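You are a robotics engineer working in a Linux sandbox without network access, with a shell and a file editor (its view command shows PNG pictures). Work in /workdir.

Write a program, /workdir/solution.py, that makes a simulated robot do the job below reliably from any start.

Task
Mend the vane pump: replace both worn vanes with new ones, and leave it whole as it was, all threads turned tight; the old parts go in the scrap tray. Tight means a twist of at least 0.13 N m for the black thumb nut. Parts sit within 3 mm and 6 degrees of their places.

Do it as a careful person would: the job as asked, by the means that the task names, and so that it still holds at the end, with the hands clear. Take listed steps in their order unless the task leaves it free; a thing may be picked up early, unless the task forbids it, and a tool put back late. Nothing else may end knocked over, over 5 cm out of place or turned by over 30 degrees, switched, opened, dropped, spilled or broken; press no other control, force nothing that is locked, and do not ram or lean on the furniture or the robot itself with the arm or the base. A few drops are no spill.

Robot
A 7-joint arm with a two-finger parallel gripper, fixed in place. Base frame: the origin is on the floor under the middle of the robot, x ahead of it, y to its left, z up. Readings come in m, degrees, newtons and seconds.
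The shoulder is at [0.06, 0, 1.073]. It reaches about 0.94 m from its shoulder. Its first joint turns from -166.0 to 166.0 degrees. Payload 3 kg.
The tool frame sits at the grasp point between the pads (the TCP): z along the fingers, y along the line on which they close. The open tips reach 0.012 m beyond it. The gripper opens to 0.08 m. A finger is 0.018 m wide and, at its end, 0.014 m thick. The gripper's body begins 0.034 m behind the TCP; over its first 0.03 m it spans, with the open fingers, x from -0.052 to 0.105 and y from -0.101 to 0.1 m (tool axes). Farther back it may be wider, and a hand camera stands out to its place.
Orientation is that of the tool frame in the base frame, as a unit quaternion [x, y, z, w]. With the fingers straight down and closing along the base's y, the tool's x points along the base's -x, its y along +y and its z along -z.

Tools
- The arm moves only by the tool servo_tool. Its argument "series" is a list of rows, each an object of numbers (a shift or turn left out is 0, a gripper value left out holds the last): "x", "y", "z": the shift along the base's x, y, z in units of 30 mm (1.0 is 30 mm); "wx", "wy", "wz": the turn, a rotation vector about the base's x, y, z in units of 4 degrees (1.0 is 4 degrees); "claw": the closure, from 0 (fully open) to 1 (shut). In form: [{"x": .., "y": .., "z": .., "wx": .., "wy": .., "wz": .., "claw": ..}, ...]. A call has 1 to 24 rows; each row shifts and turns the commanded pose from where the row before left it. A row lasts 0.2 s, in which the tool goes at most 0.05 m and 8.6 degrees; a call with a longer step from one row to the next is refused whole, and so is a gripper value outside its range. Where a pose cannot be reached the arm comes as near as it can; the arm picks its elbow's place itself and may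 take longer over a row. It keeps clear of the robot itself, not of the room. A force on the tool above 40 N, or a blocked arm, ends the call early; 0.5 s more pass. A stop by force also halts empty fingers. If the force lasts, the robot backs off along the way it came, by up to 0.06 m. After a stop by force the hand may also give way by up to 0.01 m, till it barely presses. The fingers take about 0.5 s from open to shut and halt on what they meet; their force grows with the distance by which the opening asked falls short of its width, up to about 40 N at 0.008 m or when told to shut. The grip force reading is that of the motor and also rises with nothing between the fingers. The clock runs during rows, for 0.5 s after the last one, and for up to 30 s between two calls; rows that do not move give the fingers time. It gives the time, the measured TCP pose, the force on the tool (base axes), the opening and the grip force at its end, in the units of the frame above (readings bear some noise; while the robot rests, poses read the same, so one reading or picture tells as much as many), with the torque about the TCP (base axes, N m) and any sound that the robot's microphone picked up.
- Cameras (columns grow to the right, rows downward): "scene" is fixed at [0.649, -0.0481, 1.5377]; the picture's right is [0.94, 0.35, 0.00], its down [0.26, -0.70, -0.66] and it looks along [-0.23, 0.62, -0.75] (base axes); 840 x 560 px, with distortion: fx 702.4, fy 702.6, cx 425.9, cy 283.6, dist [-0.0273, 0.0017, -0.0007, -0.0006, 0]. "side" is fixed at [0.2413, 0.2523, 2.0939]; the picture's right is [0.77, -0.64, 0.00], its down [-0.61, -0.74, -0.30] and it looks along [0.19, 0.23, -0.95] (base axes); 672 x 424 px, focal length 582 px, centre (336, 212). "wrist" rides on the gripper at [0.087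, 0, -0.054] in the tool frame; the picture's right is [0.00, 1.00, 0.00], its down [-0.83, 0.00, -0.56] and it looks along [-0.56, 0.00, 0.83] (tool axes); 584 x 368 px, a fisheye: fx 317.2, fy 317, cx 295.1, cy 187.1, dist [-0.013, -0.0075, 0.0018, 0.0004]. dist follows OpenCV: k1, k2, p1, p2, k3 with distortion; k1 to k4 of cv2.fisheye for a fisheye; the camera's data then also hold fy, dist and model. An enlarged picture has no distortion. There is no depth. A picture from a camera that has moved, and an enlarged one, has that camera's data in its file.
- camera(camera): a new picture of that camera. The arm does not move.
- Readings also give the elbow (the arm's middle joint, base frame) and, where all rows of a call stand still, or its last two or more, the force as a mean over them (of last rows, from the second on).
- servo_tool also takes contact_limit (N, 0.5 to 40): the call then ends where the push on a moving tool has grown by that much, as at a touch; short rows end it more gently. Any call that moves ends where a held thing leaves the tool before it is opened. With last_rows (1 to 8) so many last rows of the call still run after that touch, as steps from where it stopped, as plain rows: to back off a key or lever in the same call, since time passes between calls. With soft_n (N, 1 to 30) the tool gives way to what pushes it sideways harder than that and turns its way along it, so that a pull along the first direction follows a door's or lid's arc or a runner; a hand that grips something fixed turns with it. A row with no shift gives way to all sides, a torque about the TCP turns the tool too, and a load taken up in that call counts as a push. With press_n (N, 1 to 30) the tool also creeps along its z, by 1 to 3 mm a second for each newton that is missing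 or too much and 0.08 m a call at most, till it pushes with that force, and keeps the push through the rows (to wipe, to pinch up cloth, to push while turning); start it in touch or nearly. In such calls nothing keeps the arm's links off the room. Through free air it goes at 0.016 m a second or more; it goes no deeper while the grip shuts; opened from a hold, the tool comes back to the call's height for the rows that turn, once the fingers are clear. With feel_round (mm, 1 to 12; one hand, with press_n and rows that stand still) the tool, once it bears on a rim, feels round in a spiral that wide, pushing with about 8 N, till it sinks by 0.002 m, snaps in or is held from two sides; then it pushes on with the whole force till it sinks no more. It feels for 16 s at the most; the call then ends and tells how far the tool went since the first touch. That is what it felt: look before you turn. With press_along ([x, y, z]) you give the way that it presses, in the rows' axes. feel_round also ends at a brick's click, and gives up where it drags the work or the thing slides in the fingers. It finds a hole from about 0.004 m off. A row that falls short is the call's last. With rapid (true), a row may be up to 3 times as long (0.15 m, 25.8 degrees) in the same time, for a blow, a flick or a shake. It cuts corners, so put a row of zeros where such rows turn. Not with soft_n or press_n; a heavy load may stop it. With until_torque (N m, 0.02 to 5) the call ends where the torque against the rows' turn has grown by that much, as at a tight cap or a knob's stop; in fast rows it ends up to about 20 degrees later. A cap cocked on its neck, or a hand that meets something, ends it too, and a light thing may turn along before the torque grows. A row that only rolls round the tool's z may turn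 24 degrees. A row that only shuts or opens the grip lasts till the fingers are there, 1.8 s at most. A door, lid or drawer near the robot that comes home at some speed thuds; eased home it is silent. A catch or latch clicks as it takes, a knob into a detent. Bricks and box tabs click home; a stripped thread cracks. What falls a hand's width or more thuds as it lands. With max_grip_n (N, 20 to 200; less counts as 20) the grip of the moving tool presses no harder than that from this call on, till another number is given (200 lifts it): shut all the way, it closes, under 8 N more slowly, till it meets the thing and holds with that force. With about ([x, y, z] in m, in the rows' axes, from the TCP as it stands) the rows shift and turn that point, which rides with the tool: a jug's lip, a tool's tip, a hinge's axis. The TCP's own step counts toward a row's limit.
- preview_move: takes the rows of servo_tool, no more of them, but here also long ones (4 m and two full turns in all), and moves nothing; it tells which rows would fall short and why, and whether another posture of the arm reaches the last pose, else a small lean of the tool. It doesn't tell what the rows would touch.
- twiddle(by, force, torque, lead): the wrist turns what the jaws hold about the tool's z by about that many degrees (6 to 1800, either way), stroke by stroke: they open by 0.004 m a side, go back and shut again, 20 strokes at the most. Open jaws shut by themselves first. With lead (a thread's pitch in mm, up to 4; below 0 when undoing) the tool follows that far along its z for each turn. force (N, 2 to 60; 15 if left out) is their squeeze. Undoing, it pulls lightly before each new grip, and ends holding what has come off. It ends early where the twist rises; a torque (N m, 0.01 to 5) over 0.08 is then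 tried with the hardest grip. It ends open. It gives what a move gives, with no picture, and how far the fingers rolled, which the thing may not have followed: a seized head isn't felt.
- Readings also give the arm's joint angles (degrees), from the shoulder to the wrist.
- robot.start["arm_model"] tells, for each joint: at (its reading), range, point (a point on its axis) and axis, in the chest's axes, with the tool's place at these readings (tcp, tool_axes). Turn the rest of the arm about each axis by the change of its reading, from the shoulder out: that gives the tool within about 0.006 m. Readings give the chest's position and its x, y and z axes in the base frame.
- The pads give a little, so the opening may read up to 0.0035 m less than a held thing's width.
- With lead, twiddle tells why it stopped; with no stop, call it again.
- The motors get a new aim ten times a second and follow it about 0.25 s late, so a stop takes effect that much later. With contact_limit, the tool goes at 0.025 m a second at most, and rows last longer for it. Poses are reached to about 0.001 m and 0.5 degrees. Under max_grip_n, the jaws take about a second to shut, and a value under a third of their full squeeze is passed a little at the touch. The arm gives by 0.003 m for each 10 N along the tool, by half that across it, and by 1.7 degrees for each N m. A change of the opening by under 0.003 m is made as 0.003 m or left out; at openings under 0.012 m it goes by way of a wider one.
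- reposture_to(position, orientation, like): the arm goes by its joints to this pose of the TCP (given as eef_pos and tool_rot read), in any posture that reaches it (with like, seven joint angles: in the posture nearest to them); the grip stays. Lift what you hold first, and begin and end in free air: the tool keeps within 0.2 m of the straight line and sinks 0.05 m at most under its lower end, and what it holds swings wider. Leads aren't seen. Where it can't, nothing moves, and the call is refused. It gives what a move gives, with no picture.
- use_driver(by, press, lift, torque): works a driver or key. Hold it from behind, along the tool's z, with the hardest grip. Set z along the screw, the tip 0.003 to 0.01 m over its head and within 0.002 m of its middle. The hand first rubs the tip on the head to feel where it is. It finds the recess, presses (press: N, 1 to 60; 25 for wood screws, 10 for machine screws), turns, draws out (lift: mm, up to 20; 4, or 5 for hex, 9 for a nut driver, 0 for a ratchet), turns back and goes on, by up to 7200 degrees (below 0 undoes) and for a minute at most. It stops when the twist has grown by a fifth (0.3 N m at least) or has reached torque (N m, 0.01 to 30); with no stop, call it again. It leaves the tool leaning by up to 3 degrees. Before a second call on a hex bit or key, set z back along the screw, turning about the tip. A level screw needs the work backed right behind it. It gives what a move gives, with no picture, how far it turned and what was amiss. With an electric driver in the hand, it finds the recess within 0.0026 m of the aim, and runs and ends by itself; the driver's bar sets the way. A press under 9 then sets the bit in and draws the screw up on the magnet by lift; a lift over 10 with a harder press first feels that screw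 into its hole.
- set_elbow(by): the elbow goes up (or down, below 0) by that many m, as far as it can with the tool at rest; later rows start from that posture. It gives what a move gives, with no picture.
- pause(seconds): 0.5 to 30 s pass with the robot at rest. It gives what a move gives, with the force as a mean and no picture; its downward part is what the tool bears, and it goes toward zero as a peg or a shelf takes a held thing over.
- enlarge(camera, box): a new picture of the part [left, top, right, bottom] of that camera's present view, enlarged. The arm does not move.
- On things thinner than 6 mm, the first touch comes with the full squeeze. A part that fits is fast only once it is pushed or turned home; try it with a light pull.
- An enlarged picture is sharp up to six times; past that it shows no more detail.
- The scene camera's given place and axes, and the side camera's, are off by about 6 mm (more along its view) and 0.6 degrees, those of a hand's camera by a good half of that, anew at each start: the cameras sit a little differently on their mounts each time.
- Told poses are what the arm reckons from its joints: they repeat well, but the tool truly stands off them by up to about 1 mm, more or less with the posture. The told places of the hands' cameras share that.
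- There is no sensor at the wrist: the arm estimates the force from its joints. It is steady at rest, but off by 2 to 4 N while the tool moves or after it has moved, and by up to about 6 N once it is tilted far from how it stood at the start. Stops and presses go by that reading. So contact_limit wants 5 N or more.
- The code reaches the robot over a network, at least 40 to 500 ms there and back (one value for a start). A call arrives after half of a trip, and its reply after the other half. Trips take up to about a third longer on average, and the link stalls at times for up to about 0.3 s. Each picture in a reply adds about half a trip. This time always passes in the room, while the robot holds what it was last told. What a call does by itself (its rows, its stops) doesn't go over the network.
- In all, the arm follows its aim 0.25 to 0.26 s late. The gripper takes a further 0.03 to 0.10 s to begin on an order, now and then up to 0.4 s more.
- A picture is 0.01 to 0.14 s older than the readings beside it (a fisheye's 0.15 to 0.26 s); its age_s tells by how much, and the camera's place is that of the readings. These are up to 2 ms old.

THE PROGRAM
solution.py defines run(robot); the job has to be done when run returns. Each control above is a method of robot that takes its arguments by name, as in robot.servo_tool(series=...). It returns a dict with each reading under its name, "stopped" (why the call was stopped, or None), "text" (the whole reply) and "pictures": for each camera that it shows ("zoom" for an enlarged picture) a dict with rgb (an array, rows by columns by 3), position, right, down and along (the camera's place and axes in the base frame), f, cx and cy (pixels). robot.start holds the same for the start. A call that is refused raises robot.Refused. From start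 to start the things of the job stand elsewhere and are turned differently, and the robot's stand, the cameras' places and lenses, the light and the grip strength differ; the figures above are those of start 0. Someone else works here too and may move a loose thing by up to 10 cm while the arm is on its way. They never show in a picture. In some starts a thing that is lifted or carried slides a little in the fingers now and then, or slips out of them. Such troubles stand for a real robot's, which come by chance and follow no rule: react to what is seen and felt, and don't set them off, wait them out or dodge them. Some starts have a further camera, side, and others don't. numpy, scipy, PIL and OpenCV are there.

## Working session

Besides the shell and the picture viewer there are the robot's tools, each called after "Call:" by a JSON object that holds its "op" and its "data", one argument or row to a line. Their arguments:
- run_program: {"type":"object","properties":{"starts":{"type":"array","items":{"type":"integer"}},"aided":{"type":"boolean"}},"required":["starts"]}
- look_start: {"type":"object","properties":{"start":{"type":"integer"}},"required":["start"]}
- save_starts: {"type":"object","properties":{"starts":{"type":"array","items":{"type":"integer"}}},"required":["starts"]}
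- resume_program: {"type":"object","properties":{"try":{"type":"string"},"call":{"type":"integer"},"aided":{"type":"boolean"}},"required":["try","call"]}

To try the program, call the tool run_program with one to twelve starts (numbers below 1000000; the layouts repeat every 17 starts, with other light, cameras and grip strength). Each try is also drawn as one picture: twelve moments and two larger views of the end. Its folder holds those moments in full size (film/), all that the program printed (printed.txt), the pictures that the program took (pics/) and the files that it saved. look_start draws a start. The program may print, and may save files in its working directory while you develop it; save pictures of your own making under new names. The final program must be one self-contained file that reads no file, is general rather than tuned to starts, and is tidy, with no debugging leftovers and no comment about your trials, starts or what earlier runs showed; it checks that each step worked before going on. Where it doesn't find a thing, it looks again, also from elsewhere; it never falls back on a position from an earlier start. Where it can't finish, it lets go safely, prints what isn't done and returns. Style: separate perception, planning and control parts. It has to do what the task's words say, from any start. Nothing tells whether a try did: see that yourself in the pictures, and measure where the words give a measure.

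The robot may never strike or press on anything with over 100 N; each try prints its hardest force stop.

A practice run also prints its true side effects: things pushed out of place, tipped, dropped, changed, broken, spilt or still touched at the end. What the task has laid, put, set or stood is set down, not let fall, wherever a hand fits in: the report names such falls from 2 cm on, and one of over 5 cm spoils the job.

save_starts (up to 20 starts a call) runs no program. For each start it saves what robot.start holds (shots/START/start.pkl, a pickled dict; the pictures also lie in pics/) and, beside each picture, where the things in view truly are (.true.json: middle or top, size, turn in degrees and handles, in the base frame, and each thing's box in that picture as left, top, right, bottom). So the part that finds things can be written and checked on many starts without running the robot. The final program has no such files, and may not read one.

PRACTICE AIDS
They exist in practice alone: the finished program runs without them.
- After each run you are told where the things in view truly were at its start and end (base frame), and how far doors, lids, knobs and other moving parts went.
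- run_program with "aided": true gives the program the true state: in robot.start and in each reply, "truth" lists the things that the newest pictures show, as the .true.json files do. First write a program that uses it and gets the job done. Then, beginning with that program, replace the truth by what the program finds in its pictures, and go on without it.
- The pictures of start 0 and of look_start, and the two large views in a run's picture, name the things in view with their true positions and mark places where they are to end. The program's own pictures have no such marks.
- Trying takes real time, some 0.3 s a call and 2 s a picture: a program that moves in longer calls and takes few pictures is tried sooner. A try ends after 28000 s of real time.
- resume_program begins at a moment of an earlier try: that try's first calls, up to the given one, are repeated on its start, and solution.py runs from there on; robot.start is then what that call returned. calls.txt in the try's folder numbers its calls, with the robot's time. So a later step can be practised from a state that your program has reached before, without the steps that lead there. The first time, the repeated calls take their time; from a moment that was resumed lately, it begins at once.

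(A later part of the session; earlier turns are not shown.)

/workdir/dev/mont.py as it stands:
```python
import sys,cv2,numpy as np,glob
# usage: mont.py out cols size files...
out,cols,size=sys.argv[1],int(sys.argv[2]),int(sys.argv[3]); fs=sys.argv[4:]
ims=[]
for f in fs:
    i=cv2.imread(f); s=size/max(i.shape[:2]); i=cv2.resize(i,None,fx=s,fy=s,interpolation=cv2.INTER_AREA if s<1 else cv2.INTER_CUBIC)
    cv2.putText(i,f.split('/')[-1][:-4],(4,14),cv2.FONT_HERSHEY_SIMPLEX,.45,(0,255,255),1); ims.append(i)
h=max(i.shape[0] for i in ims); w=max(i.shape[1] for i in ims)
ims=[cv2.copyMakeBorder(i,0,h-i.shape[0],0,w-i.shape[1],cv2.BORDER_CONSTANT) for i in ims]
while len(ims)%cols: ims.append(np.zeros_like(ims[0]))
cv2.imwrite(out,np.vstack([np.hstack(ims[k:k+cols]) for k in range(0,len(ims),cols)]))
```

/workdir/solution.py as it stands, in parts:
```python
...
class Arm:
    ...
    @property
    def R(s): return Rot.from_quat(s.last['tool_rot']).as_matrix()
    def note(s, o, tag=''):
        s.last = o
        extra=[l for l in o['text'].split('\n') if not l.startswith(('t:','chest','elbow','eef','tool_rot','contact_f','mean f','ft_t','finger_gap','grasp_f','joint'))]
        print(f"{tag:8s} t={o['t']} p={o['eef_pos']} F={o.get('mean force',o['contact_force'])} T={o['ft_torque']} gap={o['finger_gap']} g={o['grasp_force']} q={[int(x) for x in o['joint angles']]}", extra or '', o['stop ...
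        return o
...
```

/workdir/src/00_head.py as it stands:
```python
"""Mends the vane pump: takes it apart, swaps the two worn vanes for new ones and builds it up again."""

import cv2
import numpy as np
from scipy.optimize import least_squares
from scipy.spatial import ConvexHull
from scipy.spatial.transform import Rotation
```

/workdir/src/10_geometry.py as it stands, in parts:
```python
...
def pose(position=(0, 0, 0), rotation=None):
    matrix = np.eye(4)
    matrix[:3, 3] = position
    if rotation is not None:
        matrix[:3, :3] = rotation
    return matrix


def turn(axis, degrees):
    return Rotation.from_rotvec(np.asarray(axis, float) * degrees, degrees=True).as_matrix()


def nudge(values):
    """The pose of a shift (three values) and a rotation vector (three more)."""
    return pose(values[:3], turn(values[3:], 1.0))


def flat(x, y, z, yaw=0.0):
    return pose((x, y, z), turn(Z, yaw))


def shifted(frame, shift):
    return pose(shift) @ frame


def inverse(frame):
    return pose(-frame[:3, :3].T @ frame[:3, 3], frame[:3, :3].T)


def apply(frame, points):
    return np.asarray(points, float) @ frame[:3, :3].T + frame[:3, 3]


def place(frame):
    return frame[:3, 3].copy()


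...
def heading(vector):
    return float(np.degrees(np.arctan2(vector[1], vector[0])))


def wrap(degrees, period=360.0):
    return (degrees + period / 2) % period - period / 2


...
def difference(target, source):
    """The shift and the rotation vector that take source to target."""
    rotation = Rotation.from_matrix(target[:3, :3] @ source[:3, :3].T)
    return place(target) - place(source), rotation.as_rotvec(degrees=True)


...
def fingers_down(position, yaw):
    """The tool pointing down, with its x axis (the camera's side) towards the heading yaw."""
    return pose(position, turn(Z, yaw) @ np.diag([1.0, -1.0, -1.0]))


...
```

```bash
cd /workdir; cat > tmp/t.py <<'EOF'
import pickle,numpy as np
np.set_printoptions(suppress=True,linewidth=200,precision=2)
for s in (0,9):
    L=pickle.load(open(f'runs/008_start{s}/log.pkl','rb'))
    cum=L[0][5]*1e3
    print('start',s)
    for tag,d,w,n,hold,p0,p1,R0,R1,q in L:
        cum=cum+d
        if s==0: print(f'{tag:9s}',np.array(d,float),'  meas-cum',p1*1e3-cum, q)
    cum=L[0][5]*1e3; E={}
    for tag,d,w,n,hold,p0,p1,R0,R1,q in L:
        cum=cum+d; E.setdefault(tag,[]).append(p1*1e3-cum)
    for k in E: print(k,np.mean(E[k],0),np.std(E[k],0))
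EOF
python tmp/t.py
```

```text
start 0
zero      [0. 0. 0.]   meas-cum [-0.1 -0.2 -0.1] [48.4, 38.8, 5.2, 94.2, -4.8, 47.0, -79.2]
zero      [0. 0. 0.]   meas-cum [-0.1 -0.2 -0.2] [48.4, 38.8, 5.2, 94.2, -4.8, 47.0, -79.2]
zero      [0. 0. 0.]   meas-cum [-0.1 -0.2 -0.2] [48.4, 38.8, 5.2, 94.2, -4.8, 47.0, -79.2]
ax0       [0.2 0.  0. ]   meas-cum [ 0.6 -0.9 -0.3] [48.3, 38.9, 5.2, 94.2, -4.8, 47.0, -79.2]
ax0       [0.2 0.  0. ]   meas-cum [ 0.4 -0.8 -0.1] [48.3, 38.8, 5.2, 94.2, -4.8, 47.0, -79.2]
ax0       [0.2 0.  0. ]   meas-cum [ 0.2 -0.8  0. ] [48.3, 38.8, 5.2, 94.2, -4.8, 47.0, -79.2]
ax0       [0.2 0.  0. ]   meas-cum [ 1.1 -0.4  0. ] [48.2, 39.0, 5.2, 93.9, -4.8, 47.1, -79.3]
ax0       [0.2 0.  0. ]   meas-cum [ 0.9 -0.3  0.1] [48.2, 39.0, 5.2, 93.9, -4.8, 47.1, -79.3]
ax0       [-0.2 -0.  -0. ]   meas-cum [ 1.1 -0.3  0.1] [48.2, 39.0, 5.2, 93.9, -4.8, 47.1, -79.3]
ax0       [-0.2 -0.  -0. ]   meas-cum [ 1.3 -0.3  0.1] [48.2, 39.0, 5.2, 93.9, -4.8, 47.1, -79.3]
ax0       [-0.2 -0.  -0. ]   meas-cum [ 0.5 -0.6  0. ] [48.3, 38.8, 5.2, 94.2, -4.8, 47.0, -79.2]
ax0       [-0.2 -0.  -0. ]   meas-cum [ 0.7 -0.7 -0.2] [48.3, 38.8, 5.2, 94.2, -4.8, 47.0, -79.2]
ax0       [-0.2 -0.  -0. ]   meas-cum [ 0.9 -0.7 -0.1] [48.3, 38.8, 5.2, 94.2, -4.8, 47.0, -79.2]
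ax0       [1. 0. 0.]   meas-cum [ 0.7 -0.5  0. ] [48.2, 39.0, 5.2, 93.9, -4.8, 47.1, -79.3]
ax0       [1. 0. 0.]   meas-cum [ 0.8 -0.3 -0.3] [48.2, 39.1, 5.2, 93.7, -4.8, 47.2, -79.3]
ax0       [-1. -0. -0.]   meas-cum [ 1.  -0.3  0.3] [48.2, 39.0, 5.2, 93.9, -4.9, 47.1, -79.3]
ax0       [-1. -0. -0.]   meas-cum [ 1.  -0.7  0.1] [48.2, 38.8, 5.3, 94.2, -4.9, 47.0, -79.2]
ax1       [0.  0.2 0. ]   meas-cum [ 1. -1.  0.] [48.2, 38.8, 5.3, 94.2, -4.9, 47.0, -79.2]
ax1       [0.  0.2 0. ]   meas-cum [ 0.4 -0.3  0.1] [48.3, 38.9, 5.3, 94.0, -4.9, 47.1, -79.1]
ax1       [0.  0.2 0. ]   meas-cum [ 0.5 -0.5  0.2] [48.3, 38.9, 5.3, 94.0, -4.9, 47.1, -79.1]
ax1       [0.  0.2 0. ]   meas-cum [ 0.5 -0.7  0.2] [48.3, 38.9, 5.3, 94.0, -4.9, 47.1, -79.1]
ax1       [0.  0.2 0. ]   meas-cum [ 0.5 -0.9  0.2] [48.3, 38.9, 5.3, 94.0, -4.9, 47.1, -79.1]
ax1       [-0.  -0.2 -0. ]   meas-cum [ 0.5 -0.7  0.2] [48.3, 38.9, 5.3, 94.0, -4.9, 47.1, -79.1]
ax1       [-0.  -0.2 -0. ]   meas-cum [ 0.5 -0.5  0.2] [48.3, 38.9, 5.3, 94.0, -4.9, 47.1, -79.1]
ax1       [-0.  -0.2 -0. ]   meas-cum [ 0.5 -0.3  0.2] [48.3, 38.9, 5.3, 94.0, -4.9, 47.1, -79.1]
ax1       [-0.  -0.2 -0. ]   meas-cum [ 0.5 -0.1  0.2] [48.3, 38.9, 5.3, 94.0, -4.9, 47.1, -79.1]
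ax1       [-0.  -0.2 -0. ]   meas-cum [ 0.9 -0.7  0. ] [48.2, 38.8, 5.3, 94.2, -4.9, 47.0, -79.2]
ax1       [0. 1. 0.]   meas-cum [ 0.4 -0.9  0. ] [48.3, 38.9, 5.3, 94.0, -4.9, 47.1, -79.1]
ax1       [0. 1. 0.]   meas-cum [ 0.9 -0.4  0.2] [48.3, 39.1, 5.3, 93.6, -4.9, 47.3, -79.1]
ax1       [-0. -1. -0.]   meas-cum [ 0.7 -0.9  0.4] [48.3, 38.9, 5.3, 94.0, -4.9, 47.1, -79.1]
ax1       [-0. -1. -0.]   meas-cum [ 0.8 -0.8  0. ] [48.2, 38.8, 5.3, 94.2, -4.9, 47.0, -79.2]
ax2       [0.  0.  0.2]   meas-cum [ 0.8 -0.7 -0.1] [48.2, 38.8, 5.3, 94.1, -4.9, 47.0, -79.2]
ax2       [0.  0.  0.2]   meas-cum [ 0.8 -0.7 -0.3] [48.2, 38.8, 5.3, 94.1, -4.9, 47.0, -79.2]
ax2       [0.  0.  0.2]   meas-cum [ 0.8 -0.7 -0.5] [48.2, 38.8, 5.3, 94.1, -4.9, 47.0, -79.2]
ax2       [0.  0.  0.2]   meas-cum [ 1.  -0.9  0.5] [48.2, 38.7, 5.3, 94.1, -4.9, 47.1, -79.2]
ax2       [0.  0.  0.2]   meas-cum [ 1.  -0.9  0.1] [48.2, 38.7, 5.3, 94.1, -4.9, 47.1, -79.2]
ax2       [-0.  -0.  -0.2]   meas-cum [ 0.9 -0.9  0.3] [48.2, 38.7, 5.3, 94.1, -4.9, 47.1, -79.2]
ax2       [-0.  -0.  -0.2]   meas-cum [ 1.  -0.9  0.5] [48.2, 38.7, 5.3, 94.1, -4.9, 47.1, -79.2]
ax2       [-0.  -0.  -0.2]   meas-cum [ 0.9 -0.7 -0.6] [48.2, 38.9, 5.3, 94.1, -4.9, 47.0, -79.2]
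ax2       [-0.  -0.  -0.2]   meas-cum [ 0.9 -0.7 -0.2] [48.2, 38.8, 5.3, 94.1, -4.9, 47.0, -79.2]
ax2       [-0.  -0.  -0.2]   meas-cum [ 0.9 -0.7 -0.1] [48.2, 38.8, 5.3, 94.1, -4.9, 47.0, -79.2]
ax2       [0. 0. 1.]   meas-cum [ 0.9 -0.7  0.3] [48.2, 38.7, 5.3, 94.1, -4.9, 47.1, -79.2]
ax2       [0. 0. 1.]   meas-cum [ 1.1 -0.8  0.3] [48.1, 38.6, 5.4, 94.1, -4.9, 47.2, -79.2]
ax2       [-0. -0. -1.]   meas-cum [ 0.8 -0.8  0.1] [48.1, 38.8, 5.4, 94.1, -4.9, 47.1, -79.2]
ax2       [-0. -0. -1.]   meas-cum [ 0.9 -0.6  0.2] [48.1, 38.8, 5.4, 94.1, -4.9, 47.0, -79.2]
rand      [ 0.05 -0.05  0.26]   meas-cum [ 0.85 -0.55  0.14] [48.1, 38.8, 5.4, 94.1, -4.9, 47.0, -79.2]
rand      [ 0.04 -0.21  0.14]   meas-cum [ 0.81 -0.33 -0.1 ] [48.1, 38.8, 5.4, 94.1, -4.9, 47.0, -79.2]
rand      [ 0.52  0.38 -0.28]   meas-cum [ 0.29 -0.71  0.18] [48.1, 38.8, 5.4, 94.1, -4.9, 47.0, -79.2]
rand      [-0.51 -0.25  0.02]   meas-cum [ 0.79 -0.46  0.16] [48.1, 38.8, 5.4, 94.1, -4.9, 47.0, -79.2]
rand      [-0.93 -0.09 -0.5 ]   meas-cum [ 0.82 -0.87 -0.54] [48.2, 38.8, 5.4, 94.4, -5.0, 46.8, -79.1]
rand      [-0.29 -0.22 -0.13]   meas-cum [ 1.22 -0.56 -0.21] [48.2, 38.8, 5.4, 94.4, -5.0, 46.8, -79.1]
rand      [ 0.16  0.42 -0.05]   meas-cum [ 0.75  0.03 -0.16] [48.2, 38.9, 5.4, 94.2, -5.0, 46.9, -79.0]
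rand      [ 0.55 -0.27  0.14]   meas-cum [ 0.3  -0.81 -0.3 ] [48.1, 38.8, 5.4, 94.4, -5.0, 46.8, -79.1]
rand      [ 0.36  0.04 -0.3 ]   meas-cum [ 1.04 -0.55 -0.1 ] [48.1, 39.0, 5.4, 94.1, -5.0, 47.0, -79.2]
rand      [-0.37 -0.18  0.09]   meas-cum [ 0.21 -0.56 -0.09] [48.1, 38.8, 5.4, 94.4, -5.0, 46.8, -79.1]
rand      [-0.4  -0.08 -0.06]   meas-cum [ 0.72 -0.58 -0.13] [48.1, 38.8, 5.4, 94.4, -5.0, 46.9, -79.1]
rand      [0.22 0.09 0.14]   meas-cum [ 0.5  -0.56 -0.17] [48.1, 38.8, 5.4, 94.4, -5.0, 46.9, -79.1]
rand      [-0.26 -0.05  0.31]   meas-cum [ 0.76 -0.51 -0.48] [48.1, 38.8, 5.4, 94.4, -5.0, 46.9, -79.1]
rand      [ 0.6  -0.5   0.61]   meas-cum [ 0.46 -0.11  0.01] [48.1, 38.7, 5.4, 94.4, -5.0, 47.0, -79.1]
rand      [0.54 0.31 0.11]   meas-cum [ 0.62 -0.02 -0.19] [48.1, 38.9, 5.4, 94.1, -5.0, 47.1, -79.2]
rand      [-0.13  0.58  0.78]   meas-cum [ 0.75 -0.51  0.22] [48.1, 38.7, 5.4, 94.1, -5.0, 47.2, -79.1]
rand      [0.72 0.53 0.14]   meas-cum [ 0.93 -0.83 -0.12] [48.0, 38.9, 5.4, 93.9, -5.0, 47.3, -79.2]
rand      [-0.48 -0.    0.26]   meas-cum [ 1.01 -0.83 -0.18] [48.1, 38.8, 5.4, 94.0, -5.0, 47.2, -79.2]
rand      [-0.52  0.16  0.17]   meas-cum [ 0.43 -0.29 -0.46] [48.2, 38.8, 5.5, 94.1, -5.0, 47.2, -79.0]
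rand      [ 0.28 -0.47 -0.26]   meas-cum [ 0.35 -1.01 -0.19] [48.1, 38.7, 5.5, 94.2, -5.0, 47.1, -79.1]
randhold  [-0.17 -0.47  0.7 ]   meas-cum [ 0.62 -0.45  0.31] [48.1, 38.6, 5.5, 94.2, -5.0, 47.2, -79.1]
randhold  [-0.2   0.13 -0.1 ]   meas-cum [ 0.92 -0.58  0.32] [48.1, 38.6, 5.5, 94.2, -5.0, 47.2, -79.1]
randhold  [0.63 0.53 0.25]   meas-cum [ 0.19 -1.11  0.06] [48.1, 38.6, 5.5, 94.2, -5.0, 47.2, -79.1]
randhold  [-0.88  0.02  0.27]   meas-cum [ 1.07 -1.13 -0.21] [48.1, 38.6, 5.5, 94.2, -5.0, 47.2, -79.1]
randhold  [ 0.4  -0.25  0.73]   meas-cum [ 0.47 -0.98  0.06] [48.1, 38.5, 5.5, 94.2, -5.0, 47.3, -79.1]
randhold  [-0.53 -0.26  0.37]   meas-cum [ 0.1  -1.01 -0.41] [48.1, 38.3, 5.5, 94.5, -5.0, 47.2, -79.1]
randhold  [0.02 0.8  0.08]   meas-cum [ 0.98 -0.52 -0.29] [48.1, 38.6, 5.5, 94.0, -5.0, 47.4, -79.0]
randhold  [-0.25 -0.15 -0.44]   meas-cum [ 0.83 -0.76 -0.05] [48.1, 38.5, 5.5, 94.2, -5.0, 47.3, -79.0]
randhold  [-0.51  0.25  0.23]   meas-cum [ 1.34 -1.02 -0.28] [48.1, 38.5, 5.5, 94.2, -5.0, 47.3, -79.0]
randhold  [ 0.52 -0.3   0.68]   meas-cum [ 0.72 -0.81 -0.06] [48.1, 38.4, 5.5, 94.2, -5.0, 47.4, -79.0]
randhold  [-0.11  0.63 -0.17]   meas-cum [ 0.84 -1.44  0.11] [48.1, 38.4, 5.5, 94.2, -5.0, 47.4, -79.0]
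randhold  [-0.29  0.1   0.41]   meas-cum [ 0.73 -0.64 -0.1 ] [48.1, 38.5, 5.6, 94.1, -5.0, 47.5, -78.9]
randslow  [ 0.06 -0.23 -0.54]   meas-cum [ 0.77 -0.31  0.44] [48.1, 38.5, 5.6, 94.1, -5.0, 47.5, -78.9]
randslow  [-0.56  0.2   0.4 ]   meas-cum [ 0.33 -0.81 -0.16] [48.2, 38.3, 5.6, 94.3, -5.1, 47.4, -78.9]
randslow  [-0.07 -0.43  0.35]   meas-cum [ 0.4  -0.38 -0.51] [48.2, 38.4, 5.6, 94.3, -5.1, 47.4, -78.9]
randslow  [-0.51 -0.29  0.25]   meas-cum [ 1.21 -1.1   0.24] [48.1, 38.2, 5.6, 94.5, -5.0, 47.4, -79.0]
randslow  [-0.9   0.15 -0.23]   meas-cum [ 0.91 -0.65  0.58] [48.2, 38.1, 5.6, 94.5, -5.1, 47.4, -78.8]
randslow  [ 0.04 -0.03  0.08]   meas-cum [ 0.86 -0.62  0.5 ] [48.2, 38.1, 5.6, 94.5, -5.1, 47.4, -78.8]
randslow  [ 0.28 -0.3   0.57]   meas-cum [ 0.89 -1.32 -0.17] [48.1, 38.0, 5.6, 94.7, -5.1, 47.3, -78.9]
randslow  [0.29 0.34 0.47]   meas-cum [ 1.2  -1.55 -0.74] [48.1, 38.1, 5.6, 94.5, -5.1, 47.4, -78.9]
randslow  [0.32 0.34 0.03]   meas-cum [ 0.58 -1.79 -0.67] [48.1, 38.1, 5.6, 94.6, -5.1, 47.4, -78.9]
randslow  [-0.57 -0.05 -0.31]   meas-cum [ 1.15 -1.74 -0.36] [48.1, 38.1, 5.6, 94.5, -5.1, 47.4, -78.9]
randslow  [-0.57  0.1  -0.23]   meas-cum [ 1.92 -0.84 -0.53] [49.3, 38.2, 4.3, 94.4, -4.0, 47.3, -79.5]
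randslow  [-0.41 -0.42  0.11]   meas-cum [ 1.23 -0.62 -0.64] [49.3, 38.1, 4.3, 94.7, -4.0, 47.2, -79.5]
up        [ 0.  0. 10.]   meas-cum [ 1.43 -0.62 -0.34] [49.2, 37.1, 4.5, 94.6, -4.0, 48.2, -79.5]
down      [  0.   0. -10.]   meas-cum [ 0.93 -0.82 -0.94] [49.2, 38.1, 4.5, 94.7, -4.1, 47.2, -79.4]
up        [ 0.  0. 10.]   meas-cum [ 1.03 -0.92 -0.74] [49.1, 37.1, 4.6, 94.7, -4.1, 48.1, -79.4]
down      [  0.   0. -10.]   meas-cum [ 1.93 -0.62 -1.04] [49.0, 38.2, 4.6, 94.5, -4.2, 47.3, -79.3]
up        [ 0.  0. 10.]   meas-cum [ 1.63 -0.52 -0.74] [48.9, 37.2, 4.8, 94.5, -4.2, 48.2, -79.3]
down      [  0.   0. -10.]   meas-cum [ 1.53 -0.72 -0.84] [48.9, 38.1, 4.8, 94.6, -4.4, 47.3, -79.2]
up        [ 0.  0. 10.]   meas-cum [ 1.13 -0.82 -1.04] [48.8, 37.2, 4.9, 94.6, -4.3, 48.2, -79.2]
down      [  0.   0. -10.]   meas-cum [ 1.03 -0.72 -0.74] [48.8, 38.1, 4.9, 94.6, -4.5, 47.3, -79.1]
step      [ 0.  0. -2.]   meas-cum [ 1.03 -0.52 -0.04] [48.8, 38.2, 4.9, 94.6, -4.5, 47.1, -79.1]
step      [ 0.  0. -2.]   meas-cum [ 1.13 -0.92 -0.74] [48.8, 38.4, 4.9, 94.7, -4.6, 46.8, -79.1]
step      [ 0.  0. -2.]   meas-cum [ 1.03 -0.82 -0.64] [48.8, 38.6, 4.9, 94.7, -4.6, 46.7, -79.1]
step      [ 0.  0. -2.]   meas-cum [ 1.13 -0.72 -0.94] [48.8, 38.8, 4.9, 94.7, -4.6, 46.5, -79.1]
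step      [ 0.  0. -2.]   meas-cum [ 1.13 -0.92 -0.74] [48.8, 39.0, 4.9, 94.7, -4.7, 46.3, -79.1]
step      [ 0.  0. -2.]   meas-cum [ 1.03 -0.82 -0.64] [48.8, 39.2, 4.9, 94.6, -4.7, 46.1, -79.0]
step      [ 0.  0. -2.]   meas-cum [ 0.93 -0.92 -0.64] [48.8, 39.4, 4.9, 94.6, -4.7, 45.9, -79.0]
step      [ 0.  0. -2.]   meas-cum [ 0.83 -0.82 -0.64] [48.8, 39.6, 4.9, 94.6, -4.8, 45.8, -79.0]
step      [ 0.  0. -2.]   meas-cum [ 0.93 -0.92 -0.34] [48.8, 39.8, 4.9, 94.6, -4.8, 45.6, -79.0]
step      [ 0.  0. -2.]   meas-cum [ 0.83 -0.72 -0.44] [48.8, 40.0, 4.9, 94.6, -4.8, 45.4, -78.9]
zero [-0.1  -0.2  -0.17] [0.   0.   0.05]
ax0 [ 0.8  -0.54 -0.02] [0.29 0.22 0.16]
ax1 [ 0.61 -0.62  0.15] [0.2  0.27 0.11]
ax2 [ 0.91 -0.76  0.04] [0.09 0.1  0.34]
rand [ 0.68 -0.53 -0.14] [0.27 0.27 0.21]
randhold [ 0.74 -0.87 -0.05] [0.34 0.28 0.22]
randslow [ 0.95 -0.98 -0.17] [0.41 0.49 0.47]
up [ 1.31 -0.72 -0.72] [0.24 0.16 0.25]
down [ 1.36 -0.72 -0.89] [0.4  0.07 0.11]
step [ 1.   -0.81 -0.58] [0.11 0.12 0.24]
start 9
zero [0.  0.  0.1] [0. 0. 0.]
ax0 [-0.06  0.15 -0.02] [0.29 0.26 0.09]
ax1 [-0.29 -0.11 -0.2 ] [0.15 0.2  0.08]
ax2 [-0.23 -0.14  0.07] [0.11 0.1  0.29]
rand [-0.02  0.07 -0.28] [0.36 0.29 0.34]
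randhold [-0.22 -0.06 -0.  ] [0.3  0.28 0.31]
randslow [ 0.03 -0.25 -0.13] [0.53 0.16 0.36]
up [ 0.53 -0.65 -0.49] [0.12 0.04 0.38]
down [ 0.76 -0.4  -0.67] [0.23 0.08 0.26]
step [ 0.99 -0.58 -0.76] [0.07 0.13 0.22]
```

```bash
cd /workdir; cat > tmp/t.py <<'EOF'
import json,glob,numpy as np
u=np.array([.70711,-.70711]); v=np.array([.70711,.70711])
for s in range(17):
    T={}
    for f in glob.glob(f'shots/{s}/pics/*.true.json'):
        for t in json.load(open(f))['things']: T[(t['name'],tuple(t.get('centre',t.get('top'))))]=t
    c=np.array([k[1] for k in T if k[0]=='oil baffle'][0][:2])
    out=[]
    for (n,p),t in T.items():
        if n in('oil baffle','stator ring','end cover','black thumb nut'): continue
        d=(np.array(p[:2])-c)*1e3; out.append(f"{n[:12]}({d@u:.0f},{d@v:.0f},y{t['yaw']+45:.0f})")
    print(s,c,'uv',round(c@u*1e3),round(c@v*1e3),' '.join(out))
EOF
python tmp/t.py; python dev/mont.py tmp/a.png 4 520 $(for s in $(seq 0 15); do echo shots/$s/pics/000_scene.png; done)
```

```text
0 [0.477 0.548] uv -50 725 new vane(274,70,y0) new vane(326,70,y0) scrap tray(-279,59,y32)
1 [0.477 0.477] uv 0 675 new vane(274,70,y0) new vane(326,70,y0) scrap tray(-170,-23,y10) scrap tray(-170,-23,y10)
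2 [0.548 0.477] uv 50 725 new vane(274,70,y0) new vane(326,70,y0) scrap tray(-298,-54,y20) scrap tray(-298,-54,y20)
3 [0.513 0.513] uv 0 725 new vane(274,69,y0) new vane(326,70,y0) scrap tray(-259,27,y21)
4 [0.477 0.548] uv -50 725 new vane(274,70,y0) new vane(326,70,y0) scrap tray(-243,27,y6) scrap tray(-243,27,y6)
5 [0.336 0.477] uv -100 575 new vane(274,70,y0) new vane(326,70,y0) scrap tray(-253,-30,y-32)
6 [0.513 0.371] uv 100 625 new vane(274,70,y0) new vane(326,70,y0) scrap tray(-269,-49,y-25)
7 [0.548 0.477] uv 50 725 new vane(274,70,y0) new vane(326,70,y0) scrap tray(-240,-45,y31)
8 [0.336 0.477] uv -100 575 new vane(274,70,y0) new vane(326,70,y0) scrap tray(-303,72,y0) scrap tray(-303,72,y0)
9 [0.407 0.407] uv 0 576 new vane(274,69,y0) new vane(326,70,y0) scrap tray(-322,90,y-17) scrap tray(-322,90,y-17)
10 [0.513 0.513] uv 0 725 new vane(274,69,y0) new vane(326,70,y0) scrap tray(-218,36,y-16)
11 [0.477 0.477] uv 0 675 new vane(274,71,y0) new vane(326,70,y0) scrap tray(-274,-11,y12)
12 [0.371 0.513] uv -100 625 new vane(274,70,y0) new vane(326,70,y0) scrap tray(-246,-13,y21)
13 [0.513 0.513] uv 0 725 new vane(274,70,y0) new vane(326,70,y0) scrap tray(-231,-54,y-37)
14 [0.407 0.407] uv 0 576 new vane(274,69,y0) new vane(326,70,y0) scrap tray(-216,-50,y25) scrap tray(-216,-50,y25)
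15 [0.513 0.371] uv 100 625 new vane(274,70,y0) new vane(326,70,y0) scrap tray(-250,-63,y17) scrap tray(-250,-63,y17)
16 [0.442 0.442] uv 0 625 new vane(274,70,y0) new vane(326,70,y0) scrap tray(-177,-5,y-4) scrap tray(-177,-5,y-4)
```

View /workdir/tmp/a.png

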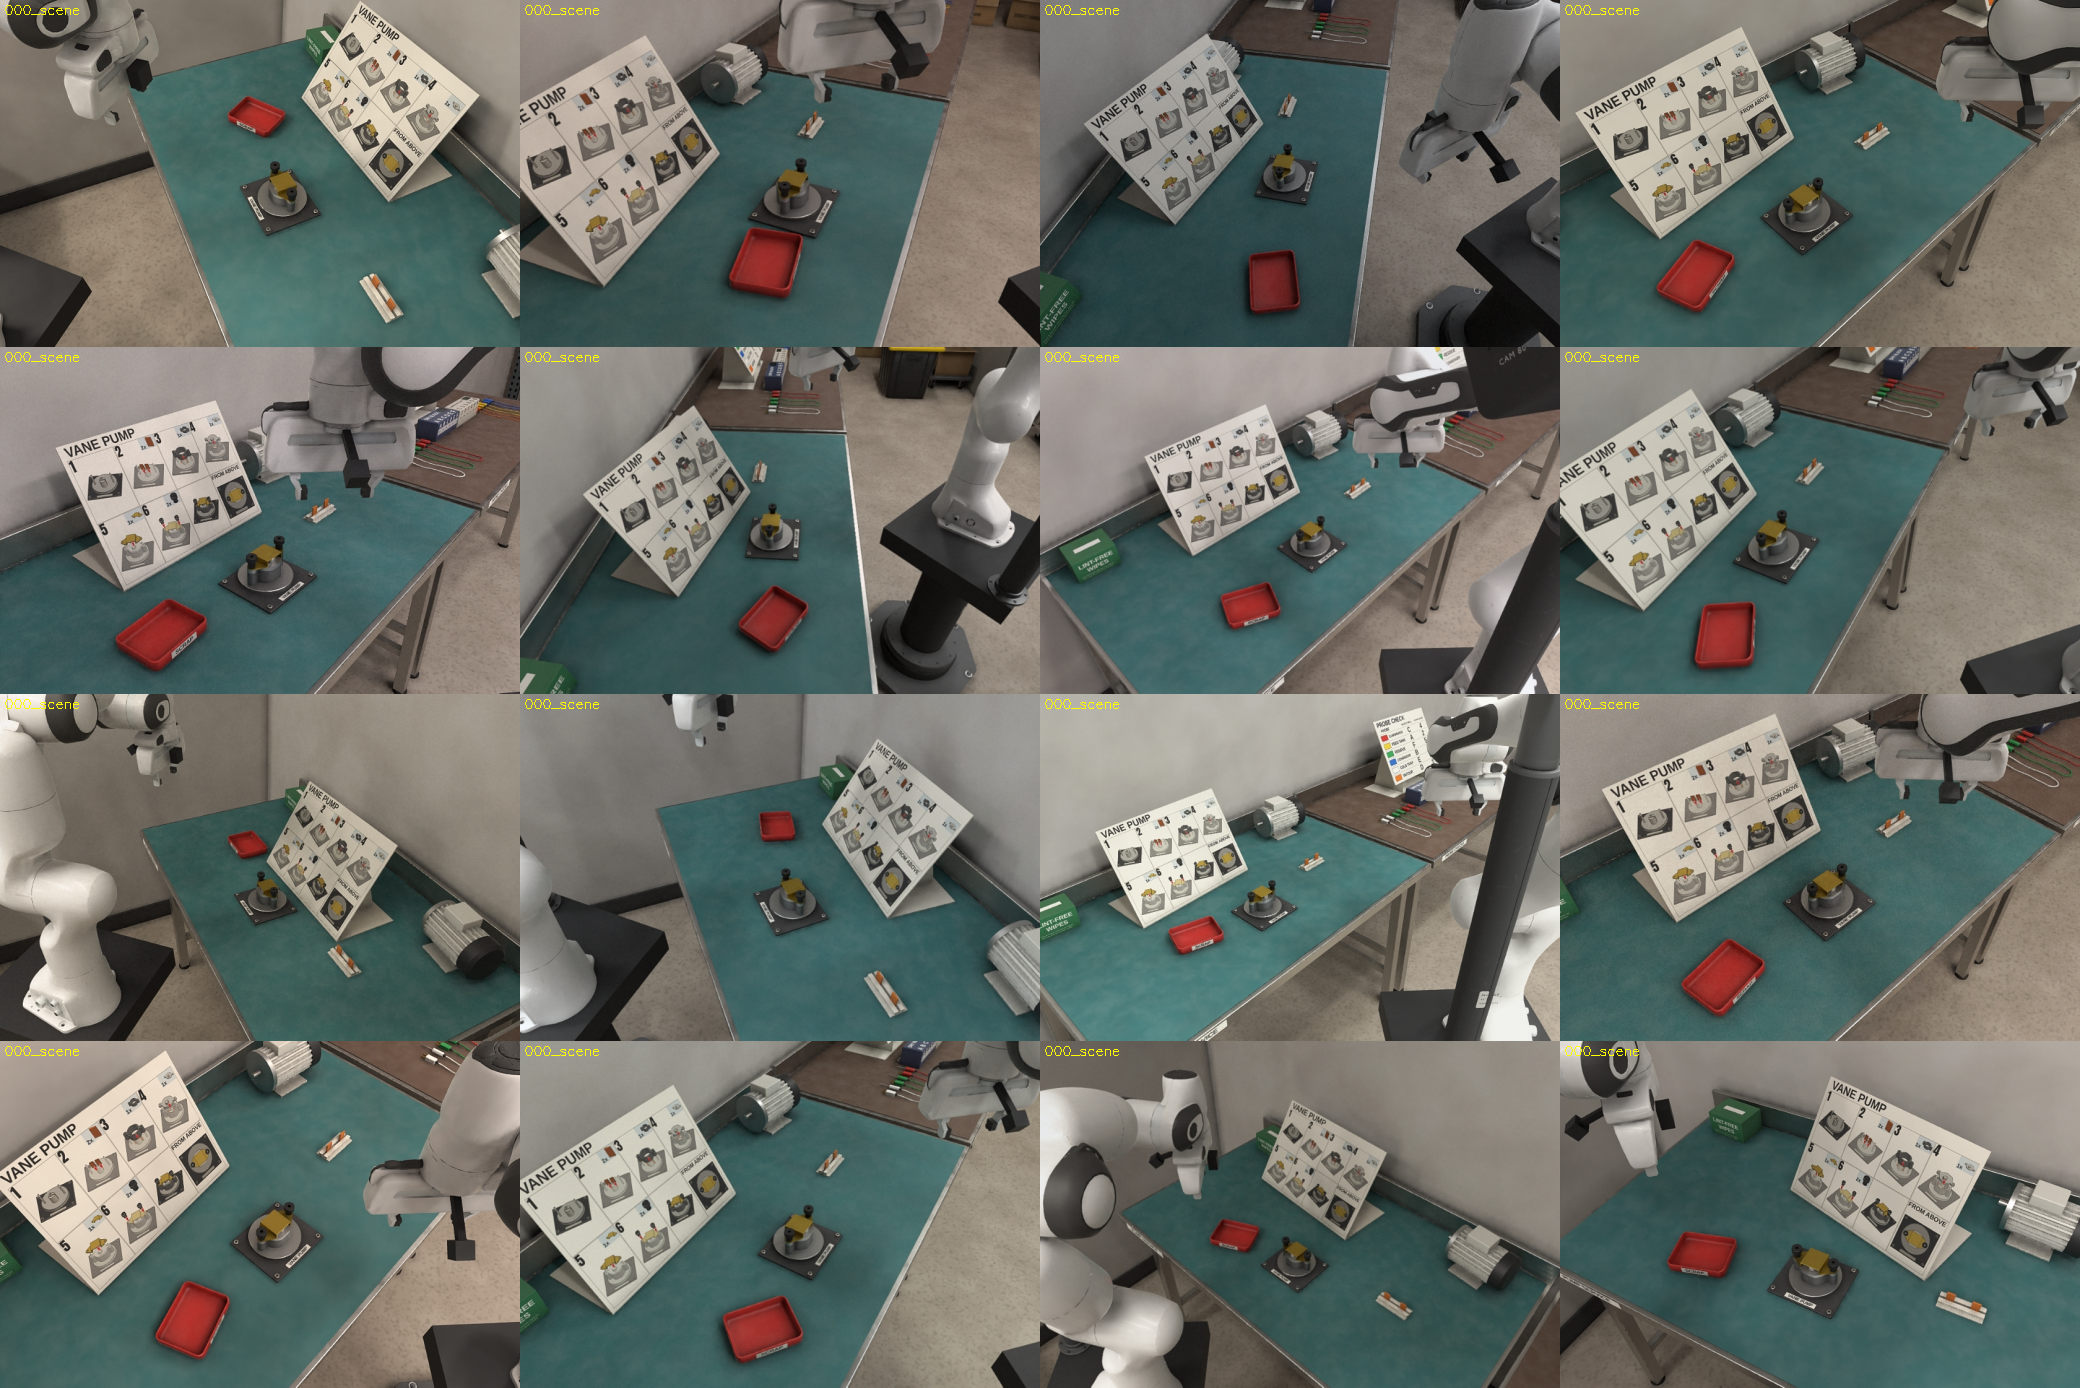

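```bash
cd /workdir; cat > dev/arm0.py <<'EOF'
class Trouble(Exception):
    pass
class Lost(Trouble):
    pass

class Arm:
    def __init__(self, robot):
        self.robot = robot
        self._read(robot.start)
        self.aim = self.tool
        self.shoulder = 1000.0 * np.array(robot.start["chest position"]) + [60, 0, 0]

    def _read(self, reply):
        self.tool = pose(1000.0 * np.array(reply["eef_pos"]), Rotation.from_quat(reply["tool_rot"]).as_matrix())
        self.gap = 1000.0 * reply["finger_gap"]
        self.force = np.array(reply["contact_force"])
        self.joints = np.array(reply["joint angles"])
        self.text = reply["text"]
        return reply.get("stopped")

    def rows(self, start, target, step, turn_step=8.0):
        shift, rotation = difference(target, start)
        count = max(1, int(np.ceil(max(np.linalg.norm(shift) / step, np.linalg.norm(rotation) / turn_step))))
        values = np.concatenate([shift / 30.0, rotation / 4.0]) / count
        return [dict(zip(("x", "y", "z", "wx", "wy", "wz"), map(float, values))) for _ in range(count)]

    def servo(self, rows, target, **options):
        stopped = None
        for first in range(0, len(rows), 24):
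            stopped = self._read(self.robot.servo_tool(series=rows[first:first + 24], **options))
            if stopped:
                break
        shift, rotation = difference(target, self.tool)
        self.aim = self.tool if stopped or np.linalg.norm(shift) > 2.5 or np.linalg.norm(rotation) > 1.5 else target
        if stopped and "left the tool" in stopped:
            raise Lost(stopped)
        return stopped

    def move(self, target, step=30.0, gap=None, rest=0, may_stop=False, **options):
        rows = self.rows(self.aim, target, step) + [{"x": 0.0}] * rest
        if gap is not None:
            rows[0]["claw"] = 1.0 - gap / 80.0
        stopped = self.servo(rows, target, **options)
        if stopped and not may_stop:
            raise Trouble(stopped)
        return stopped

    def settle(self, target, across=(0.4, 0.4), tries=6):
        for k in range(tries):
            shift, rotation = difference(target, self.tool)
            local = shift @ self.tool[:3, :3]
            print('      err', np.round(local, 2), np.round(rotation, 2))
            if (np.abs(local) < [*across, 0.8]).all() and np.linalg.norm(rotation) < 0.4:
                break
            self.servo(self.rows(np.eye(4), nudge(0.7 * np.concatenate([shift, rotation])), 30.0), target)
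        self.aim = target

    def fingers(self, gap, rest=0, **options):
        self.servo([{"claw": 1.0 - gap / 80.0}] + [{"x": 0.0}] * rest, self.aim, **options)

    def reposture(self, target):
        azimuth = heading(place(target) - self.shoulder)
        roll = wrap(azimuth - heading(target[:3, 0]) + 180 + 45) - 45
        like = [azimuth, 40, 0, 95, 0, 45, roll]
        self._read(self.robot.reposture_to(position=list(map(float, place(target) / 1000)), like=list(map(float, like)),
                                           orientation=list(map(float, Rotation.from_matrix(target[:3, :3]).as_quat()))))
        self.aim = self.tool
EOF
cat > dev/trace.py <<'EOF'

import pickle as _pk, os as _os, time as _time
class _Trace:
    def __init__(s, robot):
        s.r = robot; s.start = robot.start; s.Refused = robot.Refused; s.last = robot.start; s.n = 0; s.tag = ''; s.k = 0
        _os.makedirs('shots', exist_ok=True)
    def __getattr__(s, name):
        def call(**kw):
            o = getattr(s.r, name)(**kw); s.n += 1
            if 'eef_pos' in o:
                s.last = o
                extra = [l for l in o['text'].split('\n') if not l.startswith(('t:','chest','elbow','eef','tool_rot','contact_f','mean f','ft_t','finger_gap','grasp_f','joint'))]
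                opt = {k: v for k, v in kw.items() if k not in ('series', 'position', 'orientation', 'like')}
                R = Rotation.from_quat(o['tool_rot']).as_matrix()
                print(f"  #{s.n} {name[:6]} t={o['t']} p={np.round(np.array(o['eef_pos'])*1e3,1).tolist()} h={heading(R[:,0]):.1f} F={o['contact_force']} T={o['ft_torque']} gap={o['finger_gap']*1e3:.1f} g={o['grasp_force']} q={[int(x) for x in o['joint angles']]}", opt or '', ' '.join(extra)[:230] if name not in ('camera',) else '')
            for cam, pic in o.get('pictures', {}).items():
                p = dict(pic); p['rgb'] = cv2.imencode('.png', p['rgb'])[1]
                _pk.dump(dict(name=s.tag, cam=kw.get('camera'), box=kw.get('box'), pic=p, pos=s.last['eef_pos'], rot=s.last['tool_rot'], gap=s.last['finger_gap'], truth=o.get('truth'), call=s.n), open(f'shots/{s.k:03d}.pkl', 'wb')); 
                print(f"  #{s.n} picture {s.k} {s.tag} {kw}"); s.k += 1
            return o
        return call
_run = run
def run(robot):
    np.set_printoptions(suppress=True, linewidth=200, precision=2)
    _run(_Trace(robot))
EOF
cat > dev/e6.py <<'EOF'
import re
def run(robot):
    try: job(robot)
    except Trouble as e:
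        print('ABORT', e)
        robot.tag='abort'; o=robot.camera(camera='wrist'); print(o.get('truth')); robot.pause(seconds=1); o=robot.camera(camera='scene'); print(o.get('truth'))
def job(robot):
    a = Arm(robot)
    u=np.array([.70711,-.70711,0]); v=np.array([.70711,.70711,0])
    c=np.array([t for t in robot.start['truth'] if t['name']=='oil baffle'][0]['centre'])*1e3
    c=u*round(c@u/25)*25+v*round(c@v/25)*25+Z*740; print(c)
    P=flat(*c,-45)
    def T(U,V,z,h=0,pitch=0): return P@fingers_down((U,V,z),h)@pose(rotation=turn(Y,pitch))
    def loc(p=None): return apply(inverse(P),place(a.tool) if p is None else p)
    def shot(name,box=(155,70,435,350),pat=None):
        robot.tag=name; o=robot.enlarge(camera='wrist',box=list(box))
        L=[(t['name'],loc(np.array(t.get('centre',t.get('top')))*1e3).round(1),t['yaw']+45,t.get('tilt')) for t in o['truth'] if pat and re.search(pat,t['name'])]
        print('   TRUTH',L,'tool',loc()); return L
    def roll(deg,dz=0):
        n=int(np.ceil(abs(deg)/24)); return [dict(wz=deg/n/4,z=dz/n/30) for _ in range(n)]
    def up(z,**k): a.move(shifted(a.aim,Z*(z-loc()[2])),**k)
    def touch(z,limit=6,step=3,**k):
        s=a.move(shifted(a.aim,Z*(z-loc()[2])),step=step,contact_limit=limit,may_stop=True,**k); print('   touch',loc(),s and 'STOP'); return s
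    tray=[t for t in robot.start['truth'] if t['name']=='scrap tray' and 'top' in t][0]
    a.move(T(0,0,260,-45)); a.reposture(T(0,0,200)); a.move(T(0,0,200))
    for h in (0,-90):
        a.move(T(0,0,140,h),rest=1); shot('whole',(135,0,455,320))
    a.reposture(T(0,0,170))
    home={}
    for U,pu,pv in ((42,-20,-160),(-42,-90,-160)):
        a.move(T(U,0,120),gap=32); a.move(T(U,0,82.5),step=10); a.settle(T(U,0,82.5))
        a.fingers(0,rest=2,max_grip_n=25); home[U]=a.tool; print('   nut grip',loc()); shot('nut_gripped',(195,140,395,340))
        a.fingers(31); a.servo(roll(-132),a.aim); z=82.5
        for k in range(9):
            rows=([dict(claw=.62)]+roll(-264,z-loc()[2]) if k else [])+[dict(claw=1.0)]+roll(264,.73)
            if a.servo(rows,T(U,0,z+.73,132),max_grip_n=25): raise Trouble('stroke')
            z+=.73
        up(125,step=4,contact_limit=10); a.move(T(U,0,120)); shot('nut_in_hand',(195,140,395,340),'nut')
        a.reposture(T(U,0,130)); a.move(T(U,0,120))
        a.move(T(pu,pv,120)); shot('nut_in_hand',(195,140,395,340),'nut'); a.move(T(pu,pv,32)); touch(15); a.fingers(40); up(120)
    park={'baffle':(68.5,70,-165,54),'cover':(59.5,200,-165,46),'ring':(38,190,-50,16)}
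    for name,(z,U,V,dz) in park.items():
        a.move(T(0,0,110),gap=80); a.move(T(0,0,z),step=10,contact_limit=8); a.settle(T(0,0,z))
        a.fingers(0,rest=2,max_grip_n=30); home[name]=a.tool; print('   grip',loc()); shot(name+'_gripped')
        up(110,step=4,contact_limit=12); a.move(T(U,V,110)); shot(name+'_hand',pat=name)
        a.move(T(U,V,z-dz+8)); touch(z-dz-5); a.fingers(80); up(110)
    a.move(T(0,-11.5,100),gap=14,rest=1); shot('rotor',(195,60,395,260),'vane')
    a.move(T(0,-11.5,100),gap=44); a.move(T(0,-11.5,45),step=10,contact_limit=8); a.settle(T(0,-11.5,45)); a.fingers(0,rest=3,max_grip_n=25); print('   rotor grip',loc()); a.fingers(44); up(100)
    tu,tv,_=loc(np.array(tray['top'])*1e3)
    for s in (1,-1):
        a.move(T(s*23.8,-11.5,95),gap=14); a.move(T(s*23.8,-11.5,43),step=10,contact_limit=8); a.settle(T(s*23.8,-11.5,43)); shot('vane_open',(225,160,365,300))
        a.fingers(0,rest=3,max_grip_n=25); home[s]=a.tool; print('   vane grip',loc()); shot('vane_gripped',(225,160,365,300))
        up(80,step=4,contact_limit=12); up(110); shot('worn_hand',(215,130,375,290),'worn')
        a.move(T(tu+s*15,tv,110)); shot('worn_hand',(215,130,375,290),'worn'); a.move(T(tu+s*15,tv-10,110,-90)); a.move(T(tu+s*15,tv-10,38,-90)); touch(24); a.fingers(14); up(110); shot('tray',(135,0,455,320),'worn')
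        a.move(T(tu,tv,110))
    for s,U in ((1,274),(-1,326)):
        a.move(T(150,0,110))
        if s==1:
            for h in (-90,-45,0): a.move(T(300,70,90,h),rest=1); shot('rack',(175,20,415,260),'new')
        a.move(T(U+s*11.2,70,70),gap=14,rest=1); shot('rack_close',(215,90,375,250),'new')
        a.move(T(U+s*11.2,70,31.4),step=10,contact_limit=8); a.settle(T(U+s*11.2,70,31.4)); a.fingers(0,rest=3,max_grip_n=25); print('   new grip',loc()); shot('new_gripped',(225,160,365,300))
        up(50,step=4,contact_limit=12); up(100); shot('new_hand',(215,130,375,290),'new')
        a.move(T(150,-11.5,100)); a.move(T(s*24.6,-11.5,100)); a.move(T(s*24.6,-11.5,76),step=10)
        v0=loc(place(home[s]))[1]
        for off in (1.6,1.2,.8,.5,0):
            a.move(T(s*24.6,v0+off,75)); a.settle(T(s*24.6,v0+off,75),(.5,.15)); 
            if off==0: shot('new_over',(215,130,375,290),'new')
            touch(66,step=1.5,limit=5)
            print('   off',off,'got',loc()[1]-v0,loc()[2])
            if loc()[2]<68 and off==0: break
            up(75,step=3)
        touch(38,limit=8); a.fingers(14); up(100); shot('new_in',(195,60,395,260),'new')
    a.move(T(0,-15,100,-90),gap=56,rest=1); shot('new_in',(195,60,395,260),'new')
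    a.move(T(0,-16,43,-90),step=8,contact_limit=8); a.settle(T(0,-16,43,-90)); a.fingers(0,rest=2,max_grip_n=20); print('   squeeze',loc(),a.gap); a.fingers(54); up(100); shot('squeezed',(195,60,395,260),'new')
    a.reposture(T(0,0,130))
    for name in ('ring','cover','baffle'):
        z,U,V,dz=park[name]
        a.move(T(U,V,110),gap=80); shot(name+'_table',(175,10,415,250),name); a.move(T(U,V,z-dz+.3),step=10); a.settle(T(U,V,z-dz+.3)); a.fingers(0,rest=2,max_grip_n=30); up(110)
        hu,hv,_=loc(place(home[name]))
        a.move(T(hu,hv,110)); shot(name+'_over',pat=name); zz=z-dz+68.5+4
        a.move(T(hu,hv,zz),step=10); a.settle(T(hu,hv,zz)); touch(z-5,limit=10); shot(name+'_on',pat=name); a.fingers(80); up(110)
    for U,pu,pv in ((42,-20,-160),(-42,-90,-160)):
        a.move(T(pu,pv,110),gap=40); shot('nut_table',(195,60,395,260),'nut'); a.move(T(pu,pv,26.5),step=10); a.settle(T(pu,pv,26.5)); a.fingers(0,rest=2,max_grip_n=25); up(120)
        hu,hv,_=loc(place(home[U]))
        a.move(T(hu,hv,120)); a.move(T(hu,hv,99),step=10); a.settle(T(hu,hv,99)); shot('nut_over',(195,140,395,340),'nut'); touch(80,step=2)
        if U>0:
            for k in range(3):
                a._read(robot.twiddle(by=1800,lead=1,force=20,torque=.25)); print('   twiddle',loc(),a.text)
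                if 'twist' in a.text: break
            a.aim=a.tool
        else:
            z=loc()[2]
            for k in range(9):
                rows=([dict(claw=.62)]+roll(264) if k else [dict(claw=1.0)])
                a.servo(rows+[dict(claw=1.0)],a.aim,max_grip_n=25)
                s=a.servo(roll(-264 if k else -132,-.73 if k else -.36),a.aim,until_torque=.15); print('   stroke',loc(),s)
                if s: break
            a._read(robot.twiddle(by=720,lead=1,force=20,torque=.25)); print('   twiddle',loc(),a.text); a.aim=a.tool
        a.fingers(36); up(130); a.reposture(T(U,0,150)); shot('done',pat='nut')
    a.move(T(0,-100,250))
EOF
cat src/00_head.py src/10_geometry.py dev/arm0.py dev/e6.py dev/trace.py > solution.py; python -c "import solution"; python -c "
import pickle;s=pickle.load(open('shots/0/start.pkl','rb'));print([k for k in s]);print(s['arm_model'])"
```

```text
['stopped', 'text', 't', 'eef_pos', 'tool_rot', 'contact_force', 'ft_torque', 'finger_gap', 'grasp_force', 'joint angles', 'elbow', 'chest position', 'chest axes', 'pictures', 'arm_model']
{'at': [68.31, -15.35, 0.57, 137.33, 0.15, 58.02, 68.78], 'range': [[-164.0, 164.0], [-99.0, 99.0], [-164.0, 164.0], [6.0, 174.0], [-164.0, 164.0], [-33.0, 179.0], [-209.0, 119.0]], 'point': [[0.06, 0.0, 0.0], [0.06, 0.0, 0.0], [0.0291, -0.0777, 0.3047], [0.0577, -0.0035, 0.3266], [0.1912, 0.3409, 0.1931], [0.1912, 0.3409, 0.1931], [0.2231, 0.4229, 0.0861]], 'axis': [[0.0, 0.0, 1.0], [-0.9292, 0.3695, 0.0], [-0.0978, -0.246, 0.9643], [-0.9327, 0.3606, -0.0026], [0.3071, 0.7906, -0.5297], [-0.9322, 0.3619, -0.0003], [0.0003, -0.0003, -1.0]], 'slides': [False, False, False, False, False, False, False], 'tcp': [0.2232, 0.4229, -0.0139], 'tool_axes': [[-1.0, -0.0001, -0.0003], [-0.0001, 1.0, -0.0003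], [0.0003, -0.0003, -1.0]]}
```

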